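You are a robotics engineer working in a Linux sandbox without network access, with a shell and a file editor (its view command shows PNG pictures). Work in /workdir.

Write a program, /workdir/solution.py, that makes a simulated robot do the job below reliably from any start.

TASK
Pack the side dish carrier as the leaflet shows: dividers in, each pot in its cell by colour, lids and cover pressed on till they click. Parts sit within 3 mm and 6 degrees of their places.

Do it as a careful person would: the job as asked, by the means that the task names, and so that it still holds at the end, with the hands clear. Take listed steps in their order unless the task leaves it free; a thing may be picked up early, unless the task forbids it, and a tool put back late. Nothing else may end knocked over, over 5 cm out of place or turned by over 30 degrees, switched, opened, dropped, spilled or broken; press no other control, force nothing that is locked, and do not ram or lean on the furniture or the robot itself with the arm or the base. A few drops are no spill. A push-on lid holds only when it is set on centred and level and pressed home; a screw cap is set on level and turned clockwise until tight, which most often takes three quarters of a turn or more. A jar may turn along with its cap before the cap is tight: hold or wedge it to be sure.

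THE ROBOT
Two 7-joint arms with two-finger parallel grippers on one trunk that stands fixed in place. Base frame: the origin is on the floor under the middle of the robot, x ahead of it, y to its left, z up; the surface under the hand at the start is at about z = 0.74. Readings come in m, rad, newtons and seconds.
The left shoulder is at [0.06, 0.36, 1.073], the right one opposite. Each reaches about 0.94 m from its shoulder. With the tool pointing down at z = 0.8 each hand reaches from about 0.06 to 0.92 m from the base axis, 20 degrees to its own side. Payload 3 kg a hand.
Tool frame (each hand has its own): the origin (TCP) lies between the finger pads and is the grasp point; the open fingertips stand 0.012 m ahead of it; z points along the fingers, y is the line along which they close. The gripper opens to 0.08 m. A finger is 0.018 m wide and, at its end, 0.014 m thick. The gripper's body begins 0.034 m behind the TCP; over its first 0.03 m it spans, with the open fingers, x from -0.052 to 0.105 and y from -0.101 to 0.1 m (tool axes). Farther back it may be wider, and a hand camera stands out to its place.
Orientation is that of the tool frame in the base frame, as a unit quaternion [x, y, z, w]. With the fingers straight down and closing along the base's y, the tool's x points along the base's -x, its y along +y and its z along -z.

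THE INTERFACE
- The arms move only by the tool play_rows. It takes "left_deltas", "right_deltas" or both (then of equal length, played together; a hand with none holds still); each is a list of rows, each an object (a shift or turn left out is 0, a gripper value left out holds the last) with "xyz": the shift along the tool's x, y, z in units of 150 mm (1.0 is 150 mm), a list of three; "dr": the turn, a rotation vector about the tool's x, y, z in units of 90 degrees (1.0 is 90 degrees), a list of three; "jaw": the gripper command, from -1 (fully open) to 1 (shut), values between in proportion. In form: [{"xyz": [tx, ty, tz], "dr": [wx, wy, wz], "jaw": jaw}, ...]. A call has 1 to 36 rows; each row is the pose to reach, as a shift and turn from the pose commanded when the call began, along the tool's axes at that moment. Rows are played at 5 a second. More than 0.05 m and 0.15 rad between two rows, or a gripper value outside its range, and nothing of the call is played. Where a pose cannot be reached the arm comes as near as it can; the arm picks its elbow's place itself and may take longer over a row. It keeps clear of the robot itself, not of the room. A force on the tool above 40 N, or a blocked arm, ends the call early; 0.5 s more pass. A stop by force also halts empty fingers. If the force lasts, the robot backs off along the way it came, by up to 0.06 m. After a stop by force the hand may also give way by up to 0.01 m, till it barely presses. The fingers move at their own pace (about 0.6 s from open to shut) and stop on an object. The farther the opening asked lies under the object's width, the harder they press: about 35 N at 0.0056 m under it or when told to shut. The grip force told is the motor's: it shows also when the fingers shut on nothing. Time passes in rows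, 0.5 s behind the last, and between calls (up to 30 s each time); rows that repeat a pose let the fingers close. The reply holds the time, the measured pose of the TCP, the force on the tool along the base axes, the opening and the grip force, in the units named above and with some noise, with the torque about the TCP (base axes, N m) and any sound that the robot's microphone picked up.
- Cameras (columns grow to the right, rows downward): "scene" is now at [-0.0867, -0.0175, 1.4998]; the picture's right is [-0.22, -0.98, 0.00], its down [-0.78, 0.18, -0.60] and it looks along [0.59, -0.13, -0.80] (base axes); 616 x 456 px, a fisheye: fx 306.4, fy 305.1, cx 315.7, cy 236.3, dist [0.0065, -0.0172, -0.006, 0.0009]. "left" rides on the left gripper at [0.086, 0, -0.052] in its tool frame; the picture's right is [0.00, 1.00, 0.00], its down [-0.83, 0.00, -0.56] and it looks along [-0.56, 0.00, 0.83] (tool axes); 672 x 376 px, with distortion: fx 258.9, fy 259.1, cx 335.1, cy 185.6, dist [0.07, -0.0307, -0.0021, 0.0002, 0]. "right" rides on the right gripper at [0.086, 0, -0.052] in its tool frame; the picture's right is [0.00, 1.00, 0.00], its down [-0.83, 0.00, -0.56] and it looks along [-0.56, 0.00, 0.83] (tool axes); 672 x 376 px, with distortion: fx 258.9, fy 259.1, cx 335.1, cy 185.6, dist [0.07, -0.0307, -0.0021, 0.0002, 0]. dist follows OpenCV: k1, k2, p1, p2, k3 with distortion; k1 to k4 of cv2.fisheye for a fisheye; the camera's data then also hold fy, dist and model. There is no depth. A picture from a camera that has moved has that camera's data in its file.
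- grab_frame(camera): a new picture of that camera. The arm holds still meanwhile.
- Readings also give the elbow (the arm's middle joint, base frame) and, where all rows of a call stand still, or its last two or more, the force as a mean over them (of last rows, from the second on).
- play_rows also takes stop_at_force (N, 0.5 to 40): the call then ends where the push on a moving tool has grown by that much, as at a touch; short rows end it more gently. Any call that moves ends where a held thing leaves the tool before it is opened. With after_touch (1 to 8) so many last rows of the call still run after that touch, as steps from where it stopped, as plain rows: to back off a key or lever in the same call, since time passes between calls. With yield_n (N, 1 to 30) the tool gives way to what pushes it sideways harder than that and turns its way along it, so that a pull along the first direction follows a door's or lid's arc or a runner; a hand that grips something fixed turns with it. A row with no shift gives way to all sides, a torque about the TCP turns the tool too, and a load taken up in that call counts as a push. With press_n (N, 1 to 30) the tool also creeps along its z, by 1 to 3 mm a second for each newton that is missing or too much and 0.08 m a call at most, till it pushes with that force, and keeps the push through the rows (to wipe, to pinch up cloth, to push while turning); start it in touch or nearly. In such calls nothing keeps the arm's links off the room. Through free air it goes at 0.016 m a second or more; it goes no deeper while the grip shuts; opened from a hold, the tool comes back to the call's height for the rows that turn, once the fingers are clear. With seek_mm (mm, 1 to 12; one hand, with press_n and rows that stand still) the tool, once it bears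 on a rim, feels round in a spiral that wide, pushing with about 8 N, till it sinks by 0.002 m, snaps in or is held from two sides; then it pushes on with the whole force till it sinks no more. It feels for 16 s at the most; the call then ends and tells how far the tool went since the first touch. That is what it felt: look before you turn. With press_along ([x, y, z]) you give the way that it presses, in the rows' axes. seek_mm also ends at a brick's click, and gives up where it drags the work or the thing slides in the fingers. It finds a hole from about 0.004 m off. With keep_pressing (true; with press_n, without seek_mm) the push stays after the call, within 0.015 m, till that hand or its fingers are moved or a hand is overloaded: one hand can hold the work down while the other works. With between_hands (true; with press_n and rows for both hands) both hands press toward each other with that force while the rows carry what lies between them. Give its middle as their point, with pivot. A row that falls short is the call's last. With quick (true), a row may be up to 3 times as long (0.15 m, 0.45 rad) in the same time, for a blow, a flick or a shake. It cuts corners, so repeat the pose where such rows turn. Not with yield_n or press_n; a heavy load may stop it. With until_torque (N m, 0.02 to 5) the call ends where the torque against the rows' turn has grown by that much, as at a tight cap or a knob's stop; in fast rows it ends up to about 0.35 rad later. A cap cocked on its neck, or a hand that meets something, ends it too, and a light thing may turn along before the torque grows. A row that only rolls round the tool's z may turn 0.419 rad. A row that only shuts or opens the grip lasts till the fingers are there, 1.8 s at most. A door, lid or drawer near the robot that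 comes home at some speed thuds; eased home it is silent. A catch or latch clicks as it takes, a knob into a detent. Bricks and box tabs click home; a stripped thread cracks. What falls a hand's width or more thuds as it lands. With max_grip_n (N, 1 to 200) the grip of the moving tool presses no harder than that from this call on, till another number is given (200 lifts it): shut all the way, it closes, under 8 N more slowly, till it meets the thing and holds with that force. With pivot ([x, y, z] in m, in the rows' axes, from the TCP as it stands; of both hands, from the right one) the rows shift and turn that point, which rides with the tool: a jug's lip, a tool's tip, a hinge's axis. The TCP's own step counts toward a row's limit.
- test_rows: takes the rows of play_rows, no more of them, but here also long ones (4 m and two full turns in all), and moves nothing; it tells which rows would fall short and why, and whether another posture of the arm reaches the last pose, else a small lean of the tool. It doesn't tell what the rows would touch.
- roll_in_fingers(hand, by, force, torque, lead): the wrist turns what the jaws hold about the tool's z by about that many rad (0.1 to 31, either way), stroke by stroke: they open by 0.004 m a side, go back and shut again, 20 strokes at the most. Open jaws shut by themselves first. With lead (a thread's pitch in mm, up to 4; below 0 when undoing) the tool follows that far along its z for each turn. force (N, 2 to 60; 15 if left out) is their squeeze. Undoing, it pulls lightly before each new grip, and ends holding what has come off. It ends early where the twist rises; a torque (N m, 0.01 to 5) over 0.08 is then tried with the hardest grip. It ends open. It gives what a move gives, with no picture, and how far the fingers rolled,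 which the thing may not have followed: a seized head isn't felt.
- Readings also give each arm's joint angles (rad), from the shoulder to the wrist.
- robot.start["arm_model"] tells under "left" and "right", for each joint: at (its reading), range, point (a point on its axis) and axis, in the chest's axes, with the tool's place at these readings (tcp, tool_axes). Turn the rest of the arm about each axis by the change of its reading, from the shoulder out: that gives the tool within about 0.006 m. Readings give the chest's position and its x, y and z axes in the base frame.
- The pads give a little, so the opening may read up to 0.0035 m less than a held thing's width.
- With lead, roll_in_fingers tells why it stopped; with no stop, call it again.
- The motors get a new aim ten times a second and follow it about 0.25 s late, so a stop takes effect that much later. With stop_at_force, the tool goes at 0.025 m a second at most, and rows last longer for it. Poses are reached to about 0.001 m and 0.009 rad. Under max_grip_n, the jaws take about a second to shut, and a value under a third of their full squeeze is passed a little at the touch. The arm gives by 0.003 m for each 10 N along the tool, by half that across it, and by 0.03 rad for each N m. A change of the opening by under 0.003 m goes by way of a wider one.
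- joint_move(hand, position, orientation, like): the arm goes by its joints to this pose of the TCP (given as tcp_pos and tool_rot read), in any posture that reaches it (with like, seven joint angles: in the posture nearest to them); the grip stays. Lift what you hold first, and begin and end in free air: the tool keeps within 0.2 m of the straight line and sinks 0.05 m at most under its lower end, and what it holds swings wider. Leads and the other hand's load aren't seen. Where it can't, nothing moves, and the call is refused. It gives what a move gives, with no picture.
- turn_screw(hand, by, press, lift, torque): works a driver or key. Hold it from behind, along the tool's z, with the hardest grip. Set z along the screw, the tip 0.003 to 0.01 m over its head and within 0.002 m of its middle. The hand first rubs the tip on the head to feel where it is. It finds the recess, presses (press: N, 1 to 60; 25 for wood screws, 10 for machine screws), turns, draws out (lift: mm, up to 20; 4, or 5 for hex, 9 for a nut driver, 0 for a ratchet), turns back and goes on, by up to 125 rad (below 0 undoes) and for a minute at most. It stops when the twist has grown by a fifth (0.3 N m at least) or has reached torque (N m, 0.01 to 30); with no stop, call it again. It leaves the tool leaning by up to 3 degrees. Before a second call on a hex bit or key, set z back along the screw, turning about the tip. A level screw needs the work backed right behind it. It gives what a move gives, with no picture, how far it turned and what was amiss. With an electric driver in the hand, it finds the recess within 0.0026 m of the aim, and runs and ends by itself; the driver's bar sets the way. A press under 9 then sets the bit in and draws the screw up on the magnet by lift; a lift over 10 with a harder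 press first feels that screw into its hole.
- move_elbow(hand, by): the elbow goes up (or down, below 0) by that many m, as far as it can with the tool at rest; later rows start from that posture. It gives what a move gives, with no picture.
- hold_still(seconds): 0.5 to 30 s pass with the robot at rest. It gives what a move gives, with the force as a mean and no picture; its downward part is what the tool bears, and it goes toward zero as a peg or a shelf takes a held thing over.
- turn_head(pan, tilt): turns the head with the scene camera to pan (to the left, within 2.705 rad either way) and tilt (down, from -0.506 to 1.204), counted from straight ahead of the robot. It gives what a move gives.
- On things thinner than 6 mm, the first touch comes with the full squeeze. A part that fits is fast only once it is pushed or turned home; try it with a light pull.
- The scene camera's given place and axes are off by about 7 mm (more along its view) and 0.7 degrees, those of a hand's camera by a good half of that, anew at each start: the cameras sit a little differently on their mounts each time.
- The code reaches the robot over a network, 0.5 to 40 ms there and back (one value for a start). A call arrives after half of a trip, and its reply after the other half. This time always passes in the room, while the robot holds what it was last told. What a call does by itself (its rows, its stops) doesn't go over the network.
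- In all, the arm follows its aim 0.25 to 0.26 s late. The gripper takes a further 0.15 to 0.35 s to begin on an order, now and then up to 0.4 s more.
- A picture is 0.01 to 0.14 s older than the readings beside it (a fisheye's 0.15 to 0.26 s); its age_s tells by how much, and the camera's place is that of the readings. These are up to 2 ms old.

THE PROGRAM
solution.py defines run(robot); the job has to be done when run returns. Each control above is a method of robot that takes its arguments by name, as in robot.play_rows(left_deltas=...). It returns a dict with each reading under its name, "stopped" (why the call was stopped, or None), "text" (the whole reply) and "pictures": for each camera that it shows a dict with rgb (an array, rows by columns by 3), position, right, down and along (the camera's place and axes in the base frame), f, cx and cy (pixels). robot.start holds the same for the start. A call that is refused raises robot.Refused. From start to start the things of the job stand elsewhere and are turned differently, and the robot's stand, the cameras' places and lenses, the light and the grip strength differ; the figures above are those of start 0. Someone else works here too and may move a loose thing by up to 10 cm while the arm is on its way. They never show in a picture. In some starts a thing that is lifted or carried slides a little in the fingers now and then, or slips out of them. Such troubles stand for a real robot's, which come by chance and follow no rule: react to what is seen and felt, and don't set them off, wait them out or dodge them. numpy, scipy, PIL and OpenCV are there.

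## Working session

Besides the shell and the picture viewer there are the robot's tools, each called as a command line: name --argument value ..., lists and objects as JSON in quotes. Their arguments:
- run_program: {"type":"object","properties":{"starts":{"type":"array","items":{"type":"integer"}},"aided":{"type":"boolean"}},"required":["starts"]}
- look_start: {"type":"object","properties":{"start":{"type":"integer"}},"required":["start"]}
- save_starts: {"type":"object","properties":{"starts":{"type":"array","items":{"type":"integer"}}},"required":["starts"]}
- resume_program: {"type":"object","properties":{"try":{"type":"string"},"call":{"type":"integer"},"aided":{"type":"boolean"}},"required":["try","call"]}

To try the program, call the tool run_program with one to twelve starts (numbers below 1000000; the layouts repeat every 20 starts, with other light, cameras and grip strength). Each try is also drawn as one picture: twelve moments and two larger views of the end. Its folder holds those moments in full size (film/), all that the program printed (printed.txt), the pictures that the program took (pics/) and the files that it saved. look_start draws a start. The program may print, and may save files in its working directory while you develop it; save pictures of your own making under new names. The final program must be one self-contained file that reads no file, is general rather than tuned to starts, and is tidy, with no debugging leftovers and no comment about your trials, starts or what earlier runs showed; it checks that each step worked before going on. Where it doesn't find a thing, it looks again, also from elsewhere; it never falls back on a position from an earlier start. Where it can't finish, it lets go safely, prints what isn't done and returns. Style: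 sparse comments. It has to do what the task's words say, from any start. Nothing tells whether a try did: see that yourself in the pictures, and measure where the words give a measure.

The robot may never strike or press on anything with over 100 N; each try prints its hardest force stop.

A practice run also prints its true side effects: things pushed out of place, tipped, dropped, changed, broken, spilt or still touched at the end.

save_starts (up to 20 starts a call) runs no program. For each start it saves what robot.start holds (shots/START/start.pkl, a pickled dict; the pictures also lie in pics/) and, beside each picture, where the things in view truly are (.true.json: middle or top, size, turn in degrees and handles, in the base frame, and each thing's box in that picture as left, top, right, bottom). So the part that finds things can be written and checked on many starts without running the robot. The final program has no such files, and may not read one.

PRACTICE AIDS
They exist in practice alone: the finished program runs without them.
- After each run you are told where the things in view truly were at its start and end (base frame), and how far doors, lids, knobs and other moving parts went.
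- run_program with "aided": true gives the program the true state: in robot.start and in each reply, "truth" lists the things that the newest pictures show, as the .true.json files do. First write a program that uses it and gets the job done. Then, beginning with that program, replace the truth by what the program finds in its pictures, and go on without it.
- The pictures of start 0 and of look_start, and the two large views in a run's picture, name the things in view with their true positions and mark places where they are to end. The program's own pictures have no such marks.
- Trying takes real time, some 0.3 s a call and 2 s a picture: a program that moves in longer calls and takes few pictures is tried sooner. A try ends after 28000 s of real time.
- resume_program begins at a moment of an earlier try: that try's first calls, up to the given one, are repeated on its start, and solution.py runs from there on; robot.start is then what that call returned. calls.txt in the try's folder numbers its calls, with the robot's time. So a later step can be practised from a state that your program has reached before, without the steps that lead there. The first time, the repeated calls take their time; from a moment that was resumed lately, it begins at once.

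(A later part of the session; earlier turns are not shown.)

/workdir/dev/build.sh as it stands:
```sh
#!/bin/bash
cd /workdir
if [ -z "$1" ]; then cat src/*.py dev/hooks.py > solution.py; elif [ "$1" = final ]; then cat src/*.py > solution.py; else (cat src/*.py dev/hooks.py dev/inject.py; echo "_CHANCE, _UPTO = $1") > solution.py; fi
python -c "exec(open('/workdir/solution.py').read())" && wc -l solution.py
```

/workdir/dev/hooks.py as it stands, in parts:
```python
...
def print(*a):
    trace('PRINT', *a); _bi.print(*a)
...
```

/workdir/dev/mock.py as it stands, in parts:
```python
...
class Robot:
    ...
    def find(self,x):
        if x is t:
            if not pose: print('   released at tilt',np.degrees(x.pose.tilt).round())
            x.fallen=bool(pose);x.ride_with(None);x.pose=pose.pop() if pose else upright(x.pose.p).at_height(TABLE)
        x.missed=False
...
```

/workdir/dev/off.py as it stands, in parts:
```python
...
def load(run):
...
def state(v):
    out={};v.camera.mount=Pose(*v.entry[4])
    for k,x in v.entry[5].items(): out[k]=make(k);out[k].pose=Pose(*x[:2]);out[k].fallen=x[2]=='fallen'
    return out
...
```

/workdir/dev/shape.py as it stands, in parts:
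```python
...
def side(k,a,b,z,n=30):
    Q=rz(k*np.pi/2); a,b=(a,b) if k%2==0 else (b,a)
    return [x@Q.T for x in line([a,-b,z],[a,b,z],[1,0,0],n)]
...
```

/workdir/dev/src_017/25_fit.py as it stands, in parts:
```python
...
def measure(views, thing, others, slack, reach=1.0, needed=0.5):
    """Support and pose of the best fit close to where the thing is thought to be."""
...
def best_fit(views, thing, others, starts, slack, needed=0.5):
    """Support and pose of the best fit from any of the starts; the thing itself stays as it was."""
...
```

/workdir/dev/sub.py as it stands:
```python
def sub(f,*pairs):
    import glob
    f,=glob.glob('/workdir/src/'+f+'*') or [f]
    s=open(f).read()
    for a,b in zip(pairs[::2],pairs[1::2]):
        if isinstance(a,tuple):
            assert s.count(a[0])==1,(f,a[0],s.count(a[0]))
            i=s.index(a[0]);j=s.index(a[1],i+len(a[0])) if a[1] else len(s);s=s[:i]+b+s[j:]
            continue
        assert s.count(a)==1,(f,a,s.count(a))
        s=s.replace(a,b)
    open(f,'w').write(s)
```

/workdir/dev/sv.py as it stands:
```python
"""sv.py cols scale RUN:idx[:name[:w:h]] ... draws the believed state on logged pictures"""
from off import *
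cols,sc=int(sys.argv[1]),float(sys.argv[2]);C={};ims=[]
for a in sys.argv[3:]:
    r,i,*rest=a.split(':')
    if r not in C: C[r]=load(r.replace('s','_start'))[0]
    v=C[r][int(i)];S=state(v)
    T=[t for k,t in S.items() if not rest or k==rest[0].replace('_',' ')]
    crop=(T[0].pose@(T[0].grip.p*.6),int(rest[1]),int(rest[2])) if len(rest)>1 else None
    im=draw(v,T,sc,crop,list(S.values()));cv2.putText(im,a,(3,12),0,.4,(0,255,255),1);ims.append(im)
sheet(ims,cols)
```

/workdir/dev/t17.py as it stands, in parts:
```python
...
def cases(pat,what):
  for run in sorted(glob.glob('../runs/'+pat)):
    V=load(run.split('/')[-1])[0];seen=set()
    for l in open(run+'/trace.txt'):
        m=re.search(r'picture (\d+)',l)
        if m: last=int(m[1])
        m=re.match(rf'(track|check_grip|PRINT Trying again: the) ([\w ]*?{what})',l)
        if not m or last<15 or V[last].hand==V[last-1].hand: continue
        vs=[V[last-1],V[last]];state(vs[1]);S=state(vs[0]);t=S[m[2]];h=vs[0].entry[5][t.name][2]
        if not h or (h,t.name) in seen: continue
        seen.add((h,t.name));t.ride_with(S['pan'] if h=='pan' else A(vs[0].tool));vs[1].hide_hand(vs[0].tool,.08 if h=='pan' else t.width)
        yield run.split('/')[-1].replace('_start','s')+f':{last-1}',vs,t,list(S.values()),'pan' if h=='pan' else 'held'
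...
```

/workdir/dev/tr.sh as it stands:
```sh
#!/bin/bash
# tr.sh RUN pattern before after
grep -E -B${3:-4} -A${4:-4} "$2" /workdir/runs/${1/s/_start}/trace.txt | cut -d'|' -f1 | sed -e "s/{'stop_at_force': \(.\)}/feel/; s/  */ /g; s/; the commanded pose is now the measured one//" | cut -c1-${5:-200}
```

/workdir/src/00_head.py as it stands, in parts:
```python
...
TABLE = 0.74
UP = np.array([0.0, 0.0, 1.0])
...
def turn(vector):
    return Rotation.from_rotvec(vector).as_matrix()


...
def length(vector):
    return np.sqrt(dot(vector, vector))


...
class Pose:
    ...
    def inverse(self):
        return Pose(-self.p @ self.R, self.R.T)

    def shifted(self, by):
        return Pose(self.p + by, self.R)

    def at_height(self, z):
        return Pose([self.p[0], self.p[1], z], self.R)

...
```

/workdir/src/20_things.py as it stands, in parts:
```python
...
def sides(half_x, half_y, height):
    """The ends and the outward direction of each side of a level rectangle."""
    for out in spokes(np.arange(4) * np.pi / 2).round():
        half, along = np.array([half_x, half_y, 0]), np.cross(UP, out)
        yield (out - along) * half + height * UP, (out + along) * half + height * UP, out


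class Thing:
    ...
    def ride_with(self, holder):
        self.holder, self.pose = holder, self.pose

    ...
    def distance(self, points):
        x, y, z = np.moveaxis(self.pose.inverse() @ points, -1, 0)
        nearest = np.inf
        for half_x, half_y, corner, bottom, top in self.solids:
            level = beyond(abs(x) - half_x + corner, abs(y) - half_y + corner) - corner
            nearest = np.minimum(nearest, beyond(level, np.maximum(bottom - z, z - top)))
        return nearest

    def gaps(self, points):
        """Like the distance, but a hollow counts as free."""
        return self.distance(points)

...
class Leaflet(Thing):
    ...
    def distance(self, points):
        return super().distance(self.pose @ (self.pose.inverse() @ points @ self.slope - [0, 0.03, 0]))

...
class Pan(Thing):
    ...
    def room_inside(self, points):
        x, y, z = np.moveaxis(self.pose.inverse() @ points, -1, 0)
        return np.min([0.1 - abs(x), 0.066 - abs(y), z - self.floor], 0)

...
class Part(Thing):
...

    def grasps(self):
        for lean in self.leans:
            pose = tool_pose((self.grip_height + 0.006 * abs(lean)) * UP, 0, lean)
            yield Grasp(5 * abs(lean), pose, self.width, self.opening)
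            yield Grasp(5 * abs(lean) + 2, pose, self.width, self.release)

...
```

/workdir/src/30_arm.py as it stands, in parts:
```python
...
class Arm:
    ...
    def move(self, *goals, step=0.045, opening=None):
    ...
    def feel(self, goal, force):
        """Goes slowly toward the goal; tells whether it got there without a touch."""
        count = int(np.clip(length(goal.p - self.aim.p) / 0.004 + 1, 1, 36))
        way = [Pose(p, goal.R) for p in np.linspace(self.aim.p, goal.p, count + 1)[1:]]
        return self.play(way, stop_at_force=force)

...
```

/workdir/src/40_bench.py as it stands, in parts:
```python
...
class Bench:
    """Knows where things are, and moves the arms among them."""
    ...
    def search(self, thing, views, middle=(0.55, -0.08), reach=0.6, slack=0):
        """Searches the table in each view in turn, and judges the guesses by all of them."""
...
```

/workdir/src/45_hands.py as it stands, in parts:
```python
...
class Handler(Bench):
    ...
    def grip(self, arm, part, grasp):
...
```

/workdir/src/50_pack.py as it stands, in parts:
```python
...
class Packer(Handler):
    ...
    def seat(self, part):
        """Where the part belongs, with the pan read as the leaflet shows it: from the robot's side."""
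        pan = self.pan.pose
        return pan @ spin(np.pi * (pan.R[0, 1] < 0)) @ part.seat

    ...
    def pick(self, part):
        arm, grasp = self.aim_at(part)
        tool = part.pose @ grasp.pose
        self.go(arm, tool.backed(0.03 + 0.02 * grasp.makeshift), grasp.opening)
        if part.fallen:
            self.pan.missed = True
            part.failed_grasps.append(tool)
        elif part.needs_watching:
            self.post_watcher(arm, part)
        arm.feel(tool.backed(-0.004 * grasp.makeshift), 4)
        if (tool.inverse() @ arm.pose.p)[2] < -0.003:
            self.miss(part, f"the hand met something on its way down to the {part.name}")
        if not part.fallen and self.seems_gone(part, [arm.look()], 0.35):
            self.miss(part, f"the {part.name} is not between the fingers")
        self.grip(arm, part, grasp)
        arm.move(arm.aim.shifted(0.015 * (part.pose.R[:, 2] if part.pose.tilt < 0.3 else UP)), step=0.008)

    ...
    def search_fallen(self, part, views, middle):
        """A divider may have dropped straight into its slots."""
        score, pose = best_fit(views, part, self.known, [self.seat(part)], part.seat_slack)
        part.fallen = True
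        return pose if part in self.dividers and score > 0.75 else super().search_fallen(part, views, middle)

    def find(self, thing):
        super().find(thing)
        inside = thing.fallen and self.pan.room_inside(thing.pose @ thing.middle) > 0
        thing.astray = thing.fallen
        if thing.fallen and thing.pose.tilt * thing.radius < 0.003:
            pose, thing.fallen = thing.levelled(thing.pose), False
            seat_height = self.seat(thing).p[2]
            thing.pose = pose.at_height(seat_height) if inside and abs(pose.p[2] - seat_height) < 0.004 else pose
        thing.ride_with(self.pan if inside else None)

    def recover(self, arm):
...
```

run_program --starts '[8,10,1,7,12,15]' --aided true

```text
start 8: the program ran to its end; ended at 300 s after 154 calls; force stops 0; side effects: none; picture: runs/023_start8/film.png
truly, at the start (base frame, m): carrier pan middle [0.505, -0.02, 0.753], turned -90.0 degrees; long divider middle [0.687, -0.03, 0.762], turned -89.0 degrees; short divider middle [0.627, -0.031, 0.762], turned -89.0 degrees; short divider middle [0.657, -0.031, 0.762], turned -89.0 degrees; kimchi pot middle [0.345, 0.214, 0.763], turned -169.0 degrees; spinach pot middle [0.658, 0.15, 0.763], turned 0.0 degrees; pickled radish pot middle [0.631, 0.231, 0.763], turned 119.0 degrees; black bean pot middle [0.421, 0.151, 0.763], turned -174.0 degrees; bean sprout pot middle [0.631, 0.362, 0.763], turned -20.0 degrees; seaweed pot middle [0.53, 0.211, 0.763], turned 146.0 degrees; pot lid middle [0.324, 0.088, 0.751], turned 67.0 degrees; pot lid middle [0.355, -0.009, 0.751], turned 113.0 degrees; pot lid middle [0.352, -0.147, 0.751], turned 81.0 degrees; pot lid middle [0.439, -0.196, 0.751], turned 83.0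 degrees; pot lid middle [0.549, -0.196, 0.751], turned 93.0 degrees; pot lid middle [0.694, -0.198, 0.751], turned -82.0 degrees
truly, at the end (base frame, m): carrier pan middle [0.503, -0.023, 0.753], turned -90.0 degrees; long divider middle [0.503, -0.023, 0.761], turned -90.0 degrees; short divider middle [0.503, 0.012, 0.761], turned 180.0 degrees; short divider middle [0.504, -0.056, 0.761], turned 180.0 degrees; kimchi pot middle [0.345, 0.214, 0.763], turned -169.0 degrees; spinach pot middle [0.658, 0.15, 0.763], turned 0.0 degrees; pickled radish pot middle [0.631, 0.231, 0.763], turned 119.0 degrees; black bean pot middle [0.421, 0.151, 0.763], turned -174.0 degrees; bean sprout pot middle [0.631, 0.362, 0.763], turned -20.0 degrees; seaweed pot middle [0.53, 0.211, 0.763], turned 146.0 degrees; pot lid middle [0.324, 0.088, 0.751], turned 67.0 degrees; pot lid middle [0.355, -0.009, 0.751], turned 113.0 degrees; pot lid middle [0.352, -0.147, 0.751], turned 81.0 degrees; pot lid middle [0.439, -0.196, 0.751], turned 83.0 degrees; pot lid middle [0.549, -0.196, 0.751], turned 93.0 degrees; pot lid middle [0.694, -0.198, 0.751], turned -82.0 degrees
Trying again: the long divider has left the fingers.
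Trying again: the left short divider has left the fingers.
Trying again: the right short divider has left the fingers.
The carrier is packed.

start 10: the program ran to its end; ended at 318 s after 163 calls; force stops 0; side effects: none; picture: runs/023_start10/film.png
truly, at the start (base frame, m): carrier pan middle [0.611, -0.132, 0.753], turned -86.0 degrees; long divider middle [0.788, -0.126, 0.762], turned -87.0 degrees; short divider middle [0.728, -0.129, 0.762], turned -87.0 degrees; short divider middle [0.758, -0.127, 0.762], turned -87.0 degrees; kimchi pot middle [0.455, 0.122, 0.763], turned -87.0 degrees; spinach pot middle [0.754, 0.086, 0.763], turned -95.0 degrees; pickled radish pot middle [0.573, 0.214, 0.763], turned -96.0 degrees; black bean pot middle [0.54, 0.069, 0.763], turned -60.0 degrees; bean sprout pot middle [0.745, 0.273, 0.763], turned -87.0 degrees; seaweed pot middle [0.66, 0.068, 0.763], turned -172.0 degrees; pot lid middle [0.459, -0.026, 0.751], turned 78.0 degrees; pot lid middle [0.445, -0.106, 0.751], turned 89.0 degrees; pot lid middle [0.451, -0.251, 0.751], turned 107.0 degrees; pot lid middle [0.534, -0.303, 0.751], turned 87.0 degrees; pot lid middle [0.623, -0.299, 0.751], turned 74.0 degrees; pot lid middle [0.709, -0.296, 0.751], turned 90.0 degrees
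truly, at the end (base frame, m): carrier pan middle [0.611, -0.132, 0.753], turned -86.0 degrees; long divider middle [0.611, -0.132, 0.761], turned -86.0 degrees; short divider middle [0.609, -0.098, 0.761], turned -176.0 degrees; short divider middle [0.613, -0.165, 0.761], turned 4.0 degrees; kimchi pot middle [0.455, 0.122, 0.763], turned -87.0 degrees; spinach pot middle [0.754, 0.086, 0.763], turned -95.0 degrees; pickled radish pot middle [0.573, 0.214, 0.763], turned -96.0 degrees; black bean pot middle [0.54, 0.069, 0.763], turned -60.0 degrees; bean sprout pot middle [0.745, 0.273, 0.763], turned -87.0 degrees; seaweed pot middle [0.66, 0.068, 0.763], turned -172.0 degrees; pot lid middle [0.459, -0.026, 0.751], turned 78.0 degrees; pot lid middle [0.445, -0.106, 0.751], turned 89.0 degrees; pot lid middle [0.451, -0.251, 0.751], turned 107.0 degrees; pot lid middle [0.534, -0.303, 0.751], turned 87.0 degrees; pot lid middle [0.623, -0.299, 0.751], turned 74.0 degrees; pot lid middle [0.709, -0.296, 0.751], turned 90.0 degrees
Trying again: the long divider has left the fingers.
Trying again: the left short divider has left the fingers.
Trying again: the right short divider has left the fingers.
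Trying again: the left arm did not arrive (out of reach).
The carrier is packed.

start 1: the program ran to its end; ended at 487 s after 241 calls; force stops 0; side effects: none; picture: runs/023_start1/film.png
truly, at the start (base frame, m): carrier pan middle [0.461, -0.165, 0.753], turned -95.0 degrees; long divider middle [0.659, -0.142, 0.762], turned -90.0 degrees; short divider middle [0.599, -0.141, 0.762], turned -90.0 degrees; short divider middle [0.629, -0.141, 0.762], turned -90.0 degrees; kimchi pot middle [0.325, 0.239, 0.763], turned -126.0 degrees; spinach pot middle [0.516, 0.037, 0.763], turned -118.0 degrees; pickled radish pot middle [0.468, 0.201, 0.763], turned -127.0 degrees; black bean pot middle [0.365, 0.141, 0.763], turned -78.0 degrees; bean sprout pot middle [0.636, 0.174, 0.763], turned -118.0 degrees; seaweed pot middle [0.382, 0.041, 0.763], turned 150.0 degrees; pot lid middle [0.277, -0.033, 0.751], turned -3.0 degrees; pot lid middle [0.311, -0.161, 0.751], turned 58.0 degrees; pot lid middle [0.303, -0.28, 0.751], turned -107.0 degrees; pot lid middle [0.373, -0.388, 0.751], turned 74.0 degrees; pot lid middle [0.485, -0.34, 0.751], turned 41.0 degrees; pot lid middle [0.626, -0.333, 0.751], turned 172.0 degrees
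truly, at the end (base frame, m): carrier pan middle [0.461, -0.165, 0.753], turned -95.0 degrees; long divider middle [0.461, -0.165, 0.761], turned -95.0 degrees; short divider middle [0.463, -0.13, 0.761], turned -5.0 degrees; short divider middle [0.458, -0.199, 0.761], turned -5.0 degrees; kimchi pot middle [0.325, 0.239, 0.763], turned -126.0 degrees; spinach pot middle [0.516, 0.037, 0.763], turned -118.0 degrees; pickled radish pot middle [0.468, 0.201, 0.763], turned -127.0 degrees; black bean pot middle [0.365, 0.141, 0.763], turned -78.0 degrees; bean sprout pot middle [0.636, 0.174, 0.763], turned -118.0 degrees; seaweed pot middle [0.382, 0.041, 0.763], turned 150.0 degrees; pot lid middle [0.277, -0.033, 0.751], turned -3.0 degrees; pot lid middle [0.311, -0.161, 0.751], turned 58.0 degrees; pot lid middle [0.303, -0.28, 0.751], turned -107.0 degrees; pot lid middle [0.373, -0.388, 0.751], turned 74.0 degrees; pot lid middle [0.485, -0.34, 0.751], turned 41.0 degrees; pot lid middle [0.626, -0.333, 0.751], turned 172.0 degrees
Trying again: the long divider has left the fingers.
Trying again: the hand met something on its way down to the long divider.
Trying again: the left short divider has left the fingers.
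Trying again: the left arm did not arrive (out of reach).
Trying again: the right short divider has left the fingers.
The carrier is packed.

start 7: the program ran to its end; ended at 714 s after 360 calls; force stops 0; side effects: none; picture: runs/023_start7/film.png
truly, at the start (base frame, m): carrier pan middle [0.608, -0.137, 0.753], turned -92.0 degrees; long divider middle [0.804, -0.134, 0.762], turned -86.0 degrees; short divider middle [0.745, -0.139, 0.762], turned -86.0 degrees; short divider middle [0.774, -0.137, 0.762], turned -86.0 degrees; kimchi pot middle [0.499, 0.229, 0.763], turned 132.0 degrees; spinach pot middle [0.728, 0.021, 0.763], turned -91.0 degrees; pickled radish pot middle [0.589, 0.158, 0.763], turned -78.0 degrees; black bean pot middle [0.533, 0.045, 0.763], turned 95.0 degrees; bean sprout pot middle [0.763, 0.143, 0.763], turned 2.0 degrees; seaweed pot middle [0.631, 0.03, 0.763], turned -94.0 degrees; pot lid middle [0.457, -0.067, 0.751], turned 164.0 degrees; pot lid middle [0.464, -0.164, 0.751], turned 101.0 degrees; pot lid middle [0.454, -0.26, 0.751], turned 100.0 degrees; pot lid middle [0.52, -0.369, 0.751], turned 116.0 degrees; pot lid middle [0.626, -0.38, 0.751], turned 67.0 degrees; pot lid middle [0.745, -0.326, 0.751], turned -92.0 degrees
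truly, at the end (base frame, m): carrier pan middle [0.461, 0.043, 0.753], turned -143.0 degrees; long divider middle [0.461, 0.043, 0.761], turned 37.0 degrees; short divider middle [0.488, 0.064, 0.761], turned -53.0 degrees; short divider middle [0.632, 0.03, 0.757], turned 120.0 degrees; kimchi pot middle [0.499, 0.229, 0.763], turned 132.0 degrees; spinach pot middle [0.728, 0.021, 0.763], turned -91.0 degrees; pickled radish pot middle [0.597, 0.168, 0.763], turned -92.0 degrees; black bean pot middle [0.545, 0.17, 0.763], turned 62.0 degrees; bean sprout pot middle [0.763, 0.143, 0.763], turned 2.0 degrees; seaweed pot middle [0.641, 0.082, 0.763], turned -110.0 degrees; pot lid middle [0.463, -0.133, 0.757], turned 73.0 degrees; pot lid middle [0.463, -0.171, 0.751], turned 101.0 degrees; pot lid middle [0.454, -0.26, 0.751], turned 100.0 degrees; pot lid middle [0.52, -0.369, 0.751], turned 116.0 degrees; pot lid middle [0.626, -0.38, 0.751], turned 67.0 degrees; pot lid middle [0.745, -0.326, 0.751], turned -92.0 degrees
Trying again: the long divider has left the fingers.
Trying again: the fingers shut to 0 mm on the long divider.
Trying again: the fingers shut to 0 mm on the long divider.
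Trying again: the fingers shut to 0 mm on the long divider.
Trying again: the fingers shut to 0 mm on the long divider.
Trying again: the long divider has left the fingers.
Trying again: the fingers shut to 0 mm on the long divider.
Trying again: the long divider has left the fingers.
The left short divider has moved.
Trying again: the left short divider has left the fingers.
Trying again: the right arm did not arrive (out of reach).
Trying again: the right short divider has left the fingers.
SKIP right short divider the pan is nowhere to be seen
The carrier is packed.

start 12: the program ran to its end; ended at 357 s after 178 calls; force stops 0; side effects: none; picture: runs/023_start12/film.png
truly, at the start (base frame, m): carrier pan middle [0.6, 0.032, 0.753], turned -90.0 degrees; long divider middle [0.769, 0.051, 0.762], turned -85.0 degrees; short divider middle [0.71, 0.046, 0.762], turned -85.0 degrees; short divider middle [0.74, 0.049, 0.762], turned -85.0 degrees; kimchi pot middle [0.55, 0.329, 0.763], turned 118.0 degrees; spinach pot middle [0.701, 0.23, 0.763], turned -72.0 degrees; pickled radish pot middle [0.631, 0.349, 0.763], turned -173.0 degrees; black bean pot middle [0.526, 0.237, 0.763], turned -60.0 degrees; bean sprout pot middle [0.821, 0.388, 0.763], turned 4.0 degrees; seaweed pot middle [0.615, 0.21, 0.763], turned -102.0 degrees; pot lid middle [0.432, 0.203, 0.751], turned 44.0 degrees; pot lid middle [0.463, 0.08, 0.751], turned 77.0 degrees; pot lid middle [0.453, -0.021, 0.751], turned -16.0 degrees; pot lid middle [0.548, -0.178, 0.751], turned 97.0 degrees; pot lid middle [0.65, -0.191, 0.751], turned 104.0 degrees; pot lid middle [0.778, -0.172, 0.751], turned -84.0 degrees
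truly, at the end (base frame, m): carrier pan middle [0.6, 0.032, 0.753], turned -90.0 degrees; long divider middle [0.6, 0.032, 0.761], turned -90.0 degrees; short divider middle [0.6, 0.066, 0.761], turned 0.0 degrees; short divider middle [0.599, -0.002, 0.761], turned 0.0 degrees; kimchi pot middle [0.55, 0.329, 0.763], turned 118.0 degrees; spinach pot middle [0.701, 0.23, 0.763], turned -72.0 degrees; pickled radish pot middle [0.631, 0.349, 0.763], turned -173.0 degrees; black bean pot middle [0.526, 0.237, 0.763], turned -60.0 degrees; bean sprout pot middle [0.821, 0.388, 0.763], turned 4.0 degrees; seaweed pot middle [0.615, 0.21, 0.763], turned -102.0 degrees; pot lid middle [0.432, 0.203, 0.751], turned 44.0 degrees; pot lid middle [0.463, 0.08, 0.751], turned 77.0 degrees; pot lid middle [0.453, -0.021, 0.751], turned -16.0 degrees; pot lid middle [0.548, -0.178, 0.751], turned 97.0 degrees; pot lid middle [0.65, -0.191, 0.751], turned 104.0 degrees; pot lid middle [0.778, -0.172, 0.751], turned -84.0 degrees
Trying again: the long divider has left the fingers.
Trying again: the hand met something on its way down to the long divider.
Trying again: the hand met something on its way down to the long divider.
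Trying again: the left short divider has left the fingers.
Trying again: the right short divider has left the fingers.
Trying again: the right arm did not arrive (out of reach).
The carrier is packed.

start 15: the program ran to its end; ended at 498 s after 253 calls; force stops 0; side effects: none; picture: runs/023_start15/film.png
truly, at the start (base frame, m): carrier pan middle [0.493, -0.043, 0.753], turned -93.0 degrees; long divider middle [0.677, -0.071, 0.762], turned -87.0 degrees; short divider middle [0.617, -0.074, 0.762], turned -87.0 degrees; short divider middle [0.647, -0.073, 0.762], turned -87.0 degrees; kimchi pot middle [0.405, 0.286, 0.763], turned 113.0 degrees; spinach pot middle [0.656, 0.094, 0.763], turned -87.0 degrees; pickled radish pot middle [0.483, 0.218, 0.763], turned 2.0 degrees; black bean pot middle [0.4, 0.143, 0.763], turned -85.0 degrees; bean sprout pot middle [0.583, 0.247, 0.763], turned 120.0 degrees; seaweed pot middle [0.488, 0.133, 0.763], turned -71.0 degrees; pot lid middle [0.322, 0.039, 0.751], turned -125.0 degrees; pot lid middle [0.307, -0.068, 0.751], turned 167.0 degrees; pot lid middle [0.34, -0.201, 0.751], turned 96.0 degrees; pot lid middle [0.432, -0.206, 0.751], turned 82.0 degrees; pot lid middle [0.558, -0.219, 0.751], turned 170.0 degrees; pot lid middle [0.649, -0.224, 0.751], turned 167.0 degrees
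truly, at the end (base frame, m): carrier pan middle [0.493, -0.043, 0.753], turned -93.0 degrees; long divider middle [0.493, -0.043, 0.761], turned -94.0 degrees; short divider middle [0.49, -0.078, 0.761], turned 177.0 degrees; short divider middle [0.495, -0.01, 0.761], turned 176.0 degrees; kimchi pot middle [0.405, 0.286, 0.763], turned 113.0 degrees; spinach pot middle [0.658, 0.095, 0.763], turned -87.0 degrees; pickled radish pot middle [0.483, 0.218, 0.763], turned 2.0 degrees; black bean pot middle [0.4, 0.143, 0.763], turned -85.0 degrees; bean sprout pot middle [0.583, 0.247, 0.763], turned 120.0 degrees; seaweed pot middle [0.488, 0.133, 0.763], turned -71.0 degrees; pot lid middle [0.322, 0.039, 0.751], turned -125.0 degrees; pot lid middle [0.307, -0.068, 0.751], turned 167.0 degrees; pot lid middle [0.34, -0.201, 0.751], turned 96.0 degrees; pot lid middle [0.432, -0.206, 0.751], turned 82.0 degrees; pot lid middle [0.558, -0.219, 0.751], turned 170.0 degrees; pot lid middle [0.649, -0.224, 0.751], turned 167.0 degrees
Trying again: the long divider has left the fingers.
Trying again: the left arm did not arrive (out of reach).
Trying again: the left short divider has left the fingers.
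The left short divider has moved.
The right short divider has moved.
Trying again: the right short divider is not where it was.
Trying again: the right short divider has left the fingers.
Trying again: the right short divider has left the fingers.
The carrier is packed.
```

```bash
cd /workdir/dev; grep -n -E "press_n|FALLEN|PLAN|PRINT|INJECT|detect pan|track pan" ../runs/023_start7/trace.txt | cut -d'|' -f1 | sed -e "s/  */ /g; s/; the commanded pose is now the measured one//; s/ divider//; s/PRINT Trying again/!/" | cut -c1-170 | head -70
```

```text
5:detect pan True 0.00->0.95 at [ 0.6112 -0.1383 0.74 ] y1.534 moved 1096.6 err[ 3.2 -1.3 0. ] tilt 0/0 1s
49:PLAN long right cost 1.8 [ 0. 0. 36.] [-0.08 0. 0. ] open 0.013 makeshift False yaw 0.00 0s
61:INJECT long row 6 [ 0.7352 -0.1342 0.8443]
64:!: the long has left the fingers.
75:FALLEN long False pics [15, 16, 17] s 0.12 at [ 0.6508 -0.1383 0.8205] err[-61.2 -1.3 79.5] tilt 1/90 8s
83:FALLEN long True pics [18, 19, 20] s 0.99 at [ 0.7119 -0.1367 0.742 ] err[-0.1 0.3 1. ] tilt 87/90 3s
90:FALLEN long True pics [21, 22, 23] s 0.96 at [ 0.7119 -0.137 0.7419] err[-0.1 0. 0.9] tilt 94/90 3s
91:PLAN long right cost 11.3 [96.5 13. 17. ] [-0. 2.22 2.22] open 0.040 makeshift True yaw 3.14 0s
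96:!: the fingers shut to 0 mm on the long.
105:detect pan True 0.98->1.00 at [ 0.6076 -0.138 0.74 ] y1.536 moved 0.6 err[-0.4 -1. 0. ] tilt 0/0 1s
113:FALLEN long True pics [27, 28, 29] s 0.99 at [ 0.7135 -0.14 0.7418] err[ 0.5 -0. 0.8] tilt 86/90 3s
114:PLAN long right cost 14.0 [92.2 15.3 17. ] [0.31 2.06 2.06] open 0.040 makeshift True yaw 0.00 0s
119:!: the fingers shut to 0 mm on the long.
129:detect pan True 0.94->0.92 at [ 0.6074 -0.1378 0.74 ] y1.536 moved 0.3 err[-0.6 -0.8 0. ] tilt 0/0 1s
137:FALLEN long True pics [33, 34, 35] s 0.99 at [ 0.7064 -0.1402 0.7421] err[ 0.4 -0.2 1.1] tilt 86/90 3s
140: #103 t222.0 r n8 [ 0.7081 -0.1411 0.7553] y0.04 e[1.8 0.6 0.1] [ 0 -4 -1] F[-3.1, -1.0, 12.9] w0.0402 {'press_n': 12} 
141: #104 t224.9 r n10 [ 0.7087 -0.1877 0.755 ] y0.04 e[ 0. 2.4 -0.3] [ 0 -6 -1] F[-1.0, 4.1, 12.6] w0.0402 {'press_n': 12, 'stop_at_force': 26} 
149:detect pan True 0.91->0.94 at [ 0.6076 -0.138 0.74 ] y1.537 moved 0.4 err[-0.4 -1. 0. ] tilt 0/0 1s
157:FALLEN long True pics [39, 40, 41] s 1.00 at [ 0.7095 -0.1791 0.7414] err[ 0.5 -0.1 0.4] tilt 86/90 3s
158:PLAN long right cost 11.3 [96.5 13. 17. ] [-0. 2.22 2.22] open 0.040 makeshift True yaw 3.14 0s
163:!: the fingers shut to 0 mm on the long.
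172:detect pan True 0.92->0.94 at [ 0.6077 -0.1381 0.74 ] y1.538 moved 0.3 err[-0.3 -1.1 0. ] tilt 0/0 1s
180:FALLEN long True pics [45, 46, 47] s 1.00 at [ 0.6931 -0.1791 0.7422] err[ 0.1 -0.1 1.2] tilt 86/90 3s
181:PLAN long right cost 11.3 [96.5 13. 17. ] [-0. 2.22 2.22] open 0.040 makeshift True yaw 3.14 0s
186:!: the fingers shut to 0 mm on the long.
195:detect pan True 0.43->0.89 at [ 0.6021 -0.1367 0.74 ] y1.497 moved 10.9 err[ 0.1 -0.7 0. ] tilt 0/0 1s
203:FALLEN long True pics [51, 52, 53] s 0.98 at [ 0.6944 -0.1843 0.7421] err[ 0.4 -0.3 1.1] tilt 87/90 2s
204:PLAN long right cost 11.3 [96.5 13. 17. ] [-0. 2.22 2.22] open 0.040 makeshift True yaw 0.00 0s
210:!: the long has left the fingers.
219:detect pan True 0.71->0.89 at [ 0.6 -0.1359 0.74 ] y1.480 moved 4.5 err[ 0. -0.9 0. ] tilt 0/0 1s
227:FALLEN long True pics [57, 58, 59] s 1.00 at [ 0.6921 -0.1859 0.7418] err[0.1 0.1 0.8] tilt 86/90 3s
228:PLAN long right cost 14.0 [82.8 15.3 17. ] [ 0.31 -2.06 -2.06] open 0.040 makeshift True yaw 0.00 0s
233:!: the fingers shut to 0 mm on the long.
243:detect pan True 0.31->0.94 at [ 0.5927 -0.1339 0.74 ] y1.424 moved 14.6 err[-0.3 -0.9 0. ] tilt 0/0 1s
251:FALLEN long True pics [63, 64, 65] s 0.99 at [ 0.6841 -0.1902 0.7418] err[ 0.1 -0.2 0.8] tilt 90/90 3s
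252:PLAN long right cost 10.3 [96.5 13. 17. ] [-0. 2.22 2.22] open 0.050 makeshift True yaw 0.00 0s
259:!: the long has left the fingers.
268:detect pan True 0.01->0.88 at [0.4604 0.0438 0.74 ] y0.637 moved 320.8 err[-0.6 0.8 0. ] tilt 0/0 2s
276:FALLEN long True pics [69, 70, 71] s 0.98 at [ 0.5286 -0.1411 0.7555] err[ 0.6 -0.1 0.5] tilt 86/90 3s
283:FALLEN long True pics [72, 73, 74] s 0.99 at [ 0.5282 -0.1412 0.756 ] err[ 0.2 -0.2 1. ] tilt 90/90 3s
284:PLAN long right cost 10.3 [96.5 13. 17. ] [-0. 2.22 2.22] open 0.050 makeshift True yaw 3.14 0s
299:PLAN UNWIND right [-2.616 0.949 2.18 2.627 -0.764 1.292 -0.609] [ 0.36 -0.798 -0.841 2.648 -0.618 1.175 -0.733] None [ 0.1 0. -0.1]
307:detect pan True 0.75->0.81 at [0.461 0.043 0.74 ] y0.641 moved 1.4 err[0. 0. 0.] tilt 0/0 2s
316: #252 t513.9 l n10 [0.4672 0.047 0.7754] y0.64 e[ 0.6 -0.7 -19.8] [-2 6 -2] F[0.4, 1.1, 10.3] w0.0024 {'press_n': 10, 'yield_n': 3} 
322:track pan None 0.75->0.76 fit 0.76 [0.6 0.3 0. ] [ 0 0 -4] at [0.4617 0.0433 0.74 ] y0.637 moved 1.1 err[0.7 0.3 0. ] tilt 0/0 1s
326:PLAN UNWIND left [ 1.915 0.688 -2.494 2.676 0.45 1.084 -1.614] [ 0.497 -0.949 -0.942 2.635 -0.756 1.288 -0.623] None [-0.3 -0.1 0.5]
327:PLAN left short right cost 0.7 [18. 0. 32.] [0. 0. 0.] open 0.013 makeshift False yaw 0.00 0s
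334:PRINT The left short has moved.
335:PLAN left short right cost 3.0 [55. 0. 36.] [0. 0. 0.] open 0.013 makeshift False yaw 0.00 0s
348:INJECT left short row 11 [0.5668 0.0337 0.8356]
351:!: the left short has left the fingers.
355:PLAN UNWIND left [ 0.503 -0.941 -0.956 2.632 -0.757 1.278 -0.628] [ 0.476 -0.915 -0.937 2.634 -0.733 1.258 -0.649] None [ 0.2 -0.1 0.3]
363:PLAN left short right cost 0.7 [18. 0. 32.] [0. 0. 0.] open 0.013 makeshift False yaw 0.00 0s
386: #297 t588.5 r n10 [0.4785 0.0769 0.7813] y2.21 e[-0.1 -0.2 -0.2] [-1 -2 2] F[-0.4, 0.5, 10.5] w0.0021 {'press_n': 10, 'yield_n': 3} 
390:!: the right arm did not arrive (out of reach).
393:PLAN UNWIND right [ 0.834 -1.424 -1.065 2.571 -1.061 1.714 -0.356] [ 0.349 -0.812 -0.836 2.642 -0.614 1.192 -0.744] None [ 0.6 0.5 -0. ]
397:track pan None 0.76->0.77 fit 0.77 [-0.2 -0.4 0. ] [0 0 0] at [0.4615 0.0429 0.74 ] y0.638 moved 0.5 err[ 0.5 -0.1 0. ] tilt 0/0 1s
401:PLAN right short right cost 0.7 [-18. 0. 32.] [0. 0. 0.] open 0.013 makeshift False yaw 0.00 0s
413:INJECT right short row 4 [ 0.7733 -0.1474 0.8319]
416:!: the right short has left the fingers.
427:FALLEN right short True pics [96, 97, 98] s 0.98 at [ 0.755 -0.1235 0.7693] err[ 0. -0.5 0.3] tilt 7/7 3s
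428:PLAN right short right cost 0.7 [18. 0. 32.] [0. 0. 0.] open 0.013 makeshift False yaw 3.14 1s
440:detect pan False 0.73->0.73 at [0.4615 0.0429 0.74 ] y0.638 moved 0.0 err[ 0.5 -0.1 0. ] tilt 0/0 3s
447:detect pan False 0.90->0.90 at [0.4615 0.0429 0.74 ] y0.638 moved 0.0 err[ 0.5 -0.1 0. ] tilt 0/0 3s
455:detect pan False 0.72->0.72 at [0.4615 0.0429 0.74 ] y0.638 moved 0.0 err[ 0.5 -0.1 0. ] tilt 0/0 3s
456:PRINT SKIP right short the pan is nowhere to be seen
464:PRINT The carrier is packed.
```

```bash
cd /workdir/dev; sed -n '91,96p;158,163p;252,259p' ../runs/023_start7/trace.txt | cut -d'|' -f1 | sed -e "s/  */ /g; s/ divider//" | cut -c1-190; python sv.py 3 0.62 023s7:22 023s7:40 023s7:64 023s7:67 023s7:100 023s7:103
```

```text
PLAN long right cost 11.3 [96.5 13. 17. ] [-0. 2.22 2.22] open 0.040 makeshift True yaw 3.14 0s
 #63 t141.6 r n19 [ 0.7149 -0.2353 0.8053] y1.66 e[-0.2 -1.6 0.8] [-2 2 1] F[-0.2, 0.1, -0.5] w0.04 
 #64 t145.1 r n14 [ 0.7189 -0.2325 0.7547] y1.65 e[-0.4 0.7 4.1] [ 0 3 -2] F[0.1, -0.5, 0.5] w0.04 {'stop_at_force': 4} TOUCH 
 #65 t148.6 r n3 [ 0.7187 -0.2326 0.7552] y1.66 e[-0.2 -0.1 0.5] [0 3 1] F[-0.3, -0.4, 1.1] w0.0 {'max_grip_n': 7} 
 #66 t149.6 r n2 [ 0.7187 -0.2326 0.7552] y1.66 e[-0.1 -0. 0.2] [-2 2 1] F[-1.2, -0.1, 2.1] w0.0 {'max_grip_n': 30} 
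PRINT Trying again: the fingers shut to 0 mm on the long.
PLAN long right cost 11.3 [96.5 13. 17. ] [-0. 2.22 2.22] open 0.040 makeshift True yaw 3.14 0s
 #119 t253.6 r n19 [ 0.7176 -0.2758 0.8042] y1.62 e[-0.8 -0.4 0.1] [-1 -3 -2] F[-0.6, -0.4, 0.1] w0.0402 
 #120 t257.1 r n14 [ 0.7156 -0.2756 0.7542] y1.62 e[ 0.5 -0.2 4. ] [-1 -3 -2] F[0.1, -0.7, 0.2] w0.0402 {'stop_at_force': 4} TOUCH 
 #121 t260.8 r n3 [ 0.7159 -0.2753 0.755 ] y1.62 e[0.3 0.3 0.8] [-1 -3 -2] F[0.1, -0.2, 2.0] w0.0003 {'max_grip_n': 7} 
 #122 t261.8 r n2 [ 0.7159 -0.2753 0.755 ] y1.62 e[0.1 0.1 0.4] [-1 -2 -2] F[0.5, -0.4, 0.9] w0.0003 {'max_grip_n': 30} 
PRINT Trying again: the fingers shut to 0 mm on the long.
PLAN long right cost 10.3 [96.5 13. 17. ] [-0. 2.22 2.22] open 0.050 makeshift True yaw 0.00 0s
 #197 t397.6 r n11 [ 0.6537 -0.2823 0.8062] y1.24 e[ 0.6 -0.7 1.4] [ 1 0 -1] F[0.0, 0.8, -0.4] w0.0501 
 #198 t401.2 r n14 [ 0.6534 -0.2818 0.7526] y1.24 e[ 0.5 -0.2 1.8] [ 1 0 -1] F[0.3, -1.6, 1.0] w0.0501 {'stop_at_force': 4} TOUCH 
 #199 t403.5 r n3 [ 0.6534 -0.2818 0.7526] y1.24 e[ 0. -0. 0.] [ 1 0 -1] F[-0.5, -1.0, 0.4] w0.0335 {'max_grip_n': 7} 
 #200 t405.0 r n2 [ 0.6534 -0.2818 0.7526] y1.24 e[ 0. -0. 0.] [ 1 0 -1] F[0.2, 0.5, 0.3] w0.0328 {'max_grip_n': 30} 
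 #201 t406.3 r n4 [ 0.6525 -0.2825 0.7667] y1.24 e[-0.9 -0.7 -0.9] [-3 2 -1] F[-0.3, 0.5, -2.5] w0.0328 
 #202 t410.2 r n20 [ 0.4606 -0.0619 0.9205] y0.29 e[ 57.2 -66.3 -29.2] [-179 -24 288] F[-0.6, -0.8, -0.8] w0.0002 stopped in row 17 (right hand): the held thing left the tool; the commanded 
PRINT Trying again: the long has left the fingers.
```

View /workdir/dev/m.png

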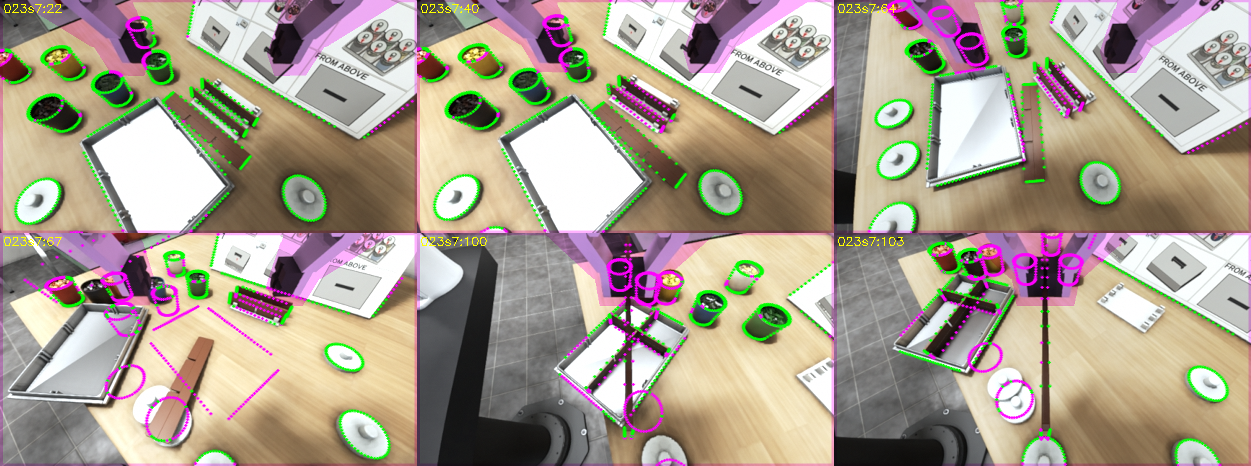

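```bash
cd /workdir/dev; python - <<'EOF'
from sub import sub
sub('20', '''    def grasps(self):
        """Rolled, high or off''', '''    def laid_flat(self):
        pose = self.pose @ Pose(self.middle)
        face = pose.R[:, 1] * np.sign(pose.R[2, 1])
        return Pose(pose.p, turn(np.cross(face, UP)) @ pose.R).at_height(TABLE + self.width / 2) @ Pose(-self.middle)

    def grasps(self):
        """Rolled, high or off''')
sub('50', '''        thing.ride_with(self.pan if inside else None)
''', '''        elif thing in self.dividers and (thing.pose @ thing.middle)[2] < TABLE + thing.width:
            thing.pose = thing.laid_flat()
        thing.ride_with(self.pan if inside else None)
''', '''        self.grip(arm, part, grasp)
        arm.move(''', '''        under_flange = not part.holder and self.pan.distance(part.pose @ part.hull).min() < 0.001
        self.grip(arm, part, grasp)
        if under_flange:
            arm.feel(arm.aim.shifted(0.009 * self.pan.outward(part.pose @ part.middle) + 0.003 * UP), 8)
        arm.move(''')
sub('20', '''    def gaps(self, points):
        return np.maximum(self.distance(points), self.room_inside(points))
''', '''    def outward(self, point):
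        """The direction in which the wall faces that is closest to the point."""
        point = self.pose.inverse() @ point
        return self.pose.R @ max(sides(*self.solids[0][:3]), key=lambda side: (point - side[0]) @ side[2])[2]

    def gaps(self, points):
        return np.maximum(self.distance(points), self.room_inside(points))
''')
EOF
cat > t26.py <<'EOF'
from off import *
V=load('023_start7')[0]
for i in (99,102,105):
    vs=[V[i+k] for k in range(3)];S=state(vs[0]);t=S['pan']
    B=Bench.__new__(Bench);B.things=list(S.values())
    s,p=B.search(t,vs);print(i,s,p and p.p, measure(vs,t,B.known,t.level_slack)[0])
for i in (22,40,64):
    S=state(V[i]);t=S['long divider'];q=t.laid_flat();print(np.degrees(t.pose.tilt),np.degrees(q.tilt),(q@t.hull)[:,2].min(),(q@t.hull)[:,2].max(),length(q@t.hull-t.pose@t.hull).max(),S['pan'].distance(q@t.hull).min(),S['pan'].outward(q@t.middle))
EOF
python t26.py; for s in 10 1 12 15; do ./tr.sh 023s$s 'out of reach\)' 2 0 150; done
```

```text
99 0.4179789530214412 [0.41 0.05 0.74] 0.7436362764838711
102 0.2985153909315143 [ 0.79 -0.08  0.74] 0.7865087632779723
105 0.4467133610632621 [0.45 0.06 0.74] 0.7561216516402162
94.41642898402483 90.00437634495071 0.7399984644984519 0.743001535501548 0.00193954681455839 0.0013194044391321574 [ 1.   -0.03  0.  ]
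86.44845533764673 89.99772228286884 0.7399991623255614 0.7430008376744385 0.0013874243429347773 0.0032991193897040777 [ 1.   -0.03  0.  ]
89.76368581983648 89.99999932823118 0.7399999997406799 0.7430000002593201 0.00039741288872051724 -0.003000000163316474 [ 0.99 -0.15  0.  ]
 #135 t267.4 l n8 [0.5556 0.0239 0.9516] y3.14 e[ 0. 0.7 -0.5] [ 0 -6 -3] F[-0.8, -0.4, 1.1] w0.0022 
 #136 t269.1 l n8 [ 0.6173 -0.0507 0.9527] y-2.77 e[-40.5 48. -1.9] [ -18 37 -243] F[0.6, -0.4, -0.3] w0.0022 {'left hand out of reach, approached as 
PRINT Trying again: the left arm did not arrive (out of reach).
 #174 t369.5 l n8 [0.5561 0.024 0.9514] y-3.13 e[ 0.4 0.1 -0.8] [-6 -2 -1] F[-0.4, 0.2, 0.0] w0.0025 
 #175 t371.5 l n9 [ 0.5301 -0.09 0.9527] y-2.99 e[13. 62.6 -1.9] [ -5 31 -73] F[0.6, -0.3, 0.1] w0.0025 {'left hand out of reach, approached as far as
PRINT Trying again: the left arm did not arrive (out of reach).
 #169 t337.5 r n4 [ 0.5627 -0.0025 0.8041] y-0.00 e[ 0.5 0.2 -1.5] [ 0 -2 -4] F[0.0, 0.4, 0.2] w0.0125 
 #170 t339.1 r n6 [0.6006 0.0136 0.912 ] y-0.01 e[ -7.3 -1.3 -19.5] [ 2 -56 -5] F[0.1, -0.6, -0.1] w0.0799 {'right hand out of reach, approached as fa
PRINT Trying again: the right arm did not arrive (out of reach).
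 #79 t167.5 l n4 [ 0.494 -0.0512 0.8058] y-1.63 e[ 1.9 -1.1 -0.4] [ 0 0 -1] F[0.2, -0.3, 0.7] w0.0124 
 #80 t168.8 l n5 [ 0.4924 -0.0474 0.8811] y-1.62 e[ -0.1 4.5 -50.4] [-163 9 7] F[-0.4, -0.4, 0.4] w0.0799 {'left hand out of reach, approached as far 
PRINT Trying again: the left arm did not arrive (out of reach).
```

```bash
cd /workdir/dev; python - <<'EOF'
from sub import sub
sub('50', ('    def search_fallen(self, part, views, middle):', '    def find(self, thing):'), '''    def search_fallen(self, thing, views, middle):
        """The pan cannot fall, but may be partly hidden; a divider may have dropped straight into its slots."""
        if thing is self.pan:
            score, pose = measure(views, thing, self.known, thing.level_slack)
            return pose if score > 0.65 else None
        score, pose = best_fit(views, thing, self.known, [self.seat(thing)], thing.seat_slack)
        thing.fallen = True
        return pose if thing in self.dividers and score > 0.75 else super().search_fallen(thing, views, middle)

''')
sub('40', 'pose = isinstance(thing, Part) and self.search_fallen', 'pose = self.search_fallen')
EOF
./build.sh "{'Divider': 1.0}, 3; _LATE = 0"; python mock.py 023s7:63:long_divider 023s7:21:long_divider 2>&1 | tail -25
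```

```text
1764 solution.py
023s7:63:long_divider
  left cost 0.0 makeshift False [ 6.5  0.  32. ] open 0.040 done False 0s
  left cost 0.0 makeshift False [ 6.5  0.  32. ] open 0.040 done True 0s
023s7:21:long_divider
  left cost 0.0 makeshift False [ 6.5  0.  32. ] open 0.040 done False 0s
  left cost 0.0 makeshift False [ 6.5  0.  32. ] open 0.040 done True 0s
```

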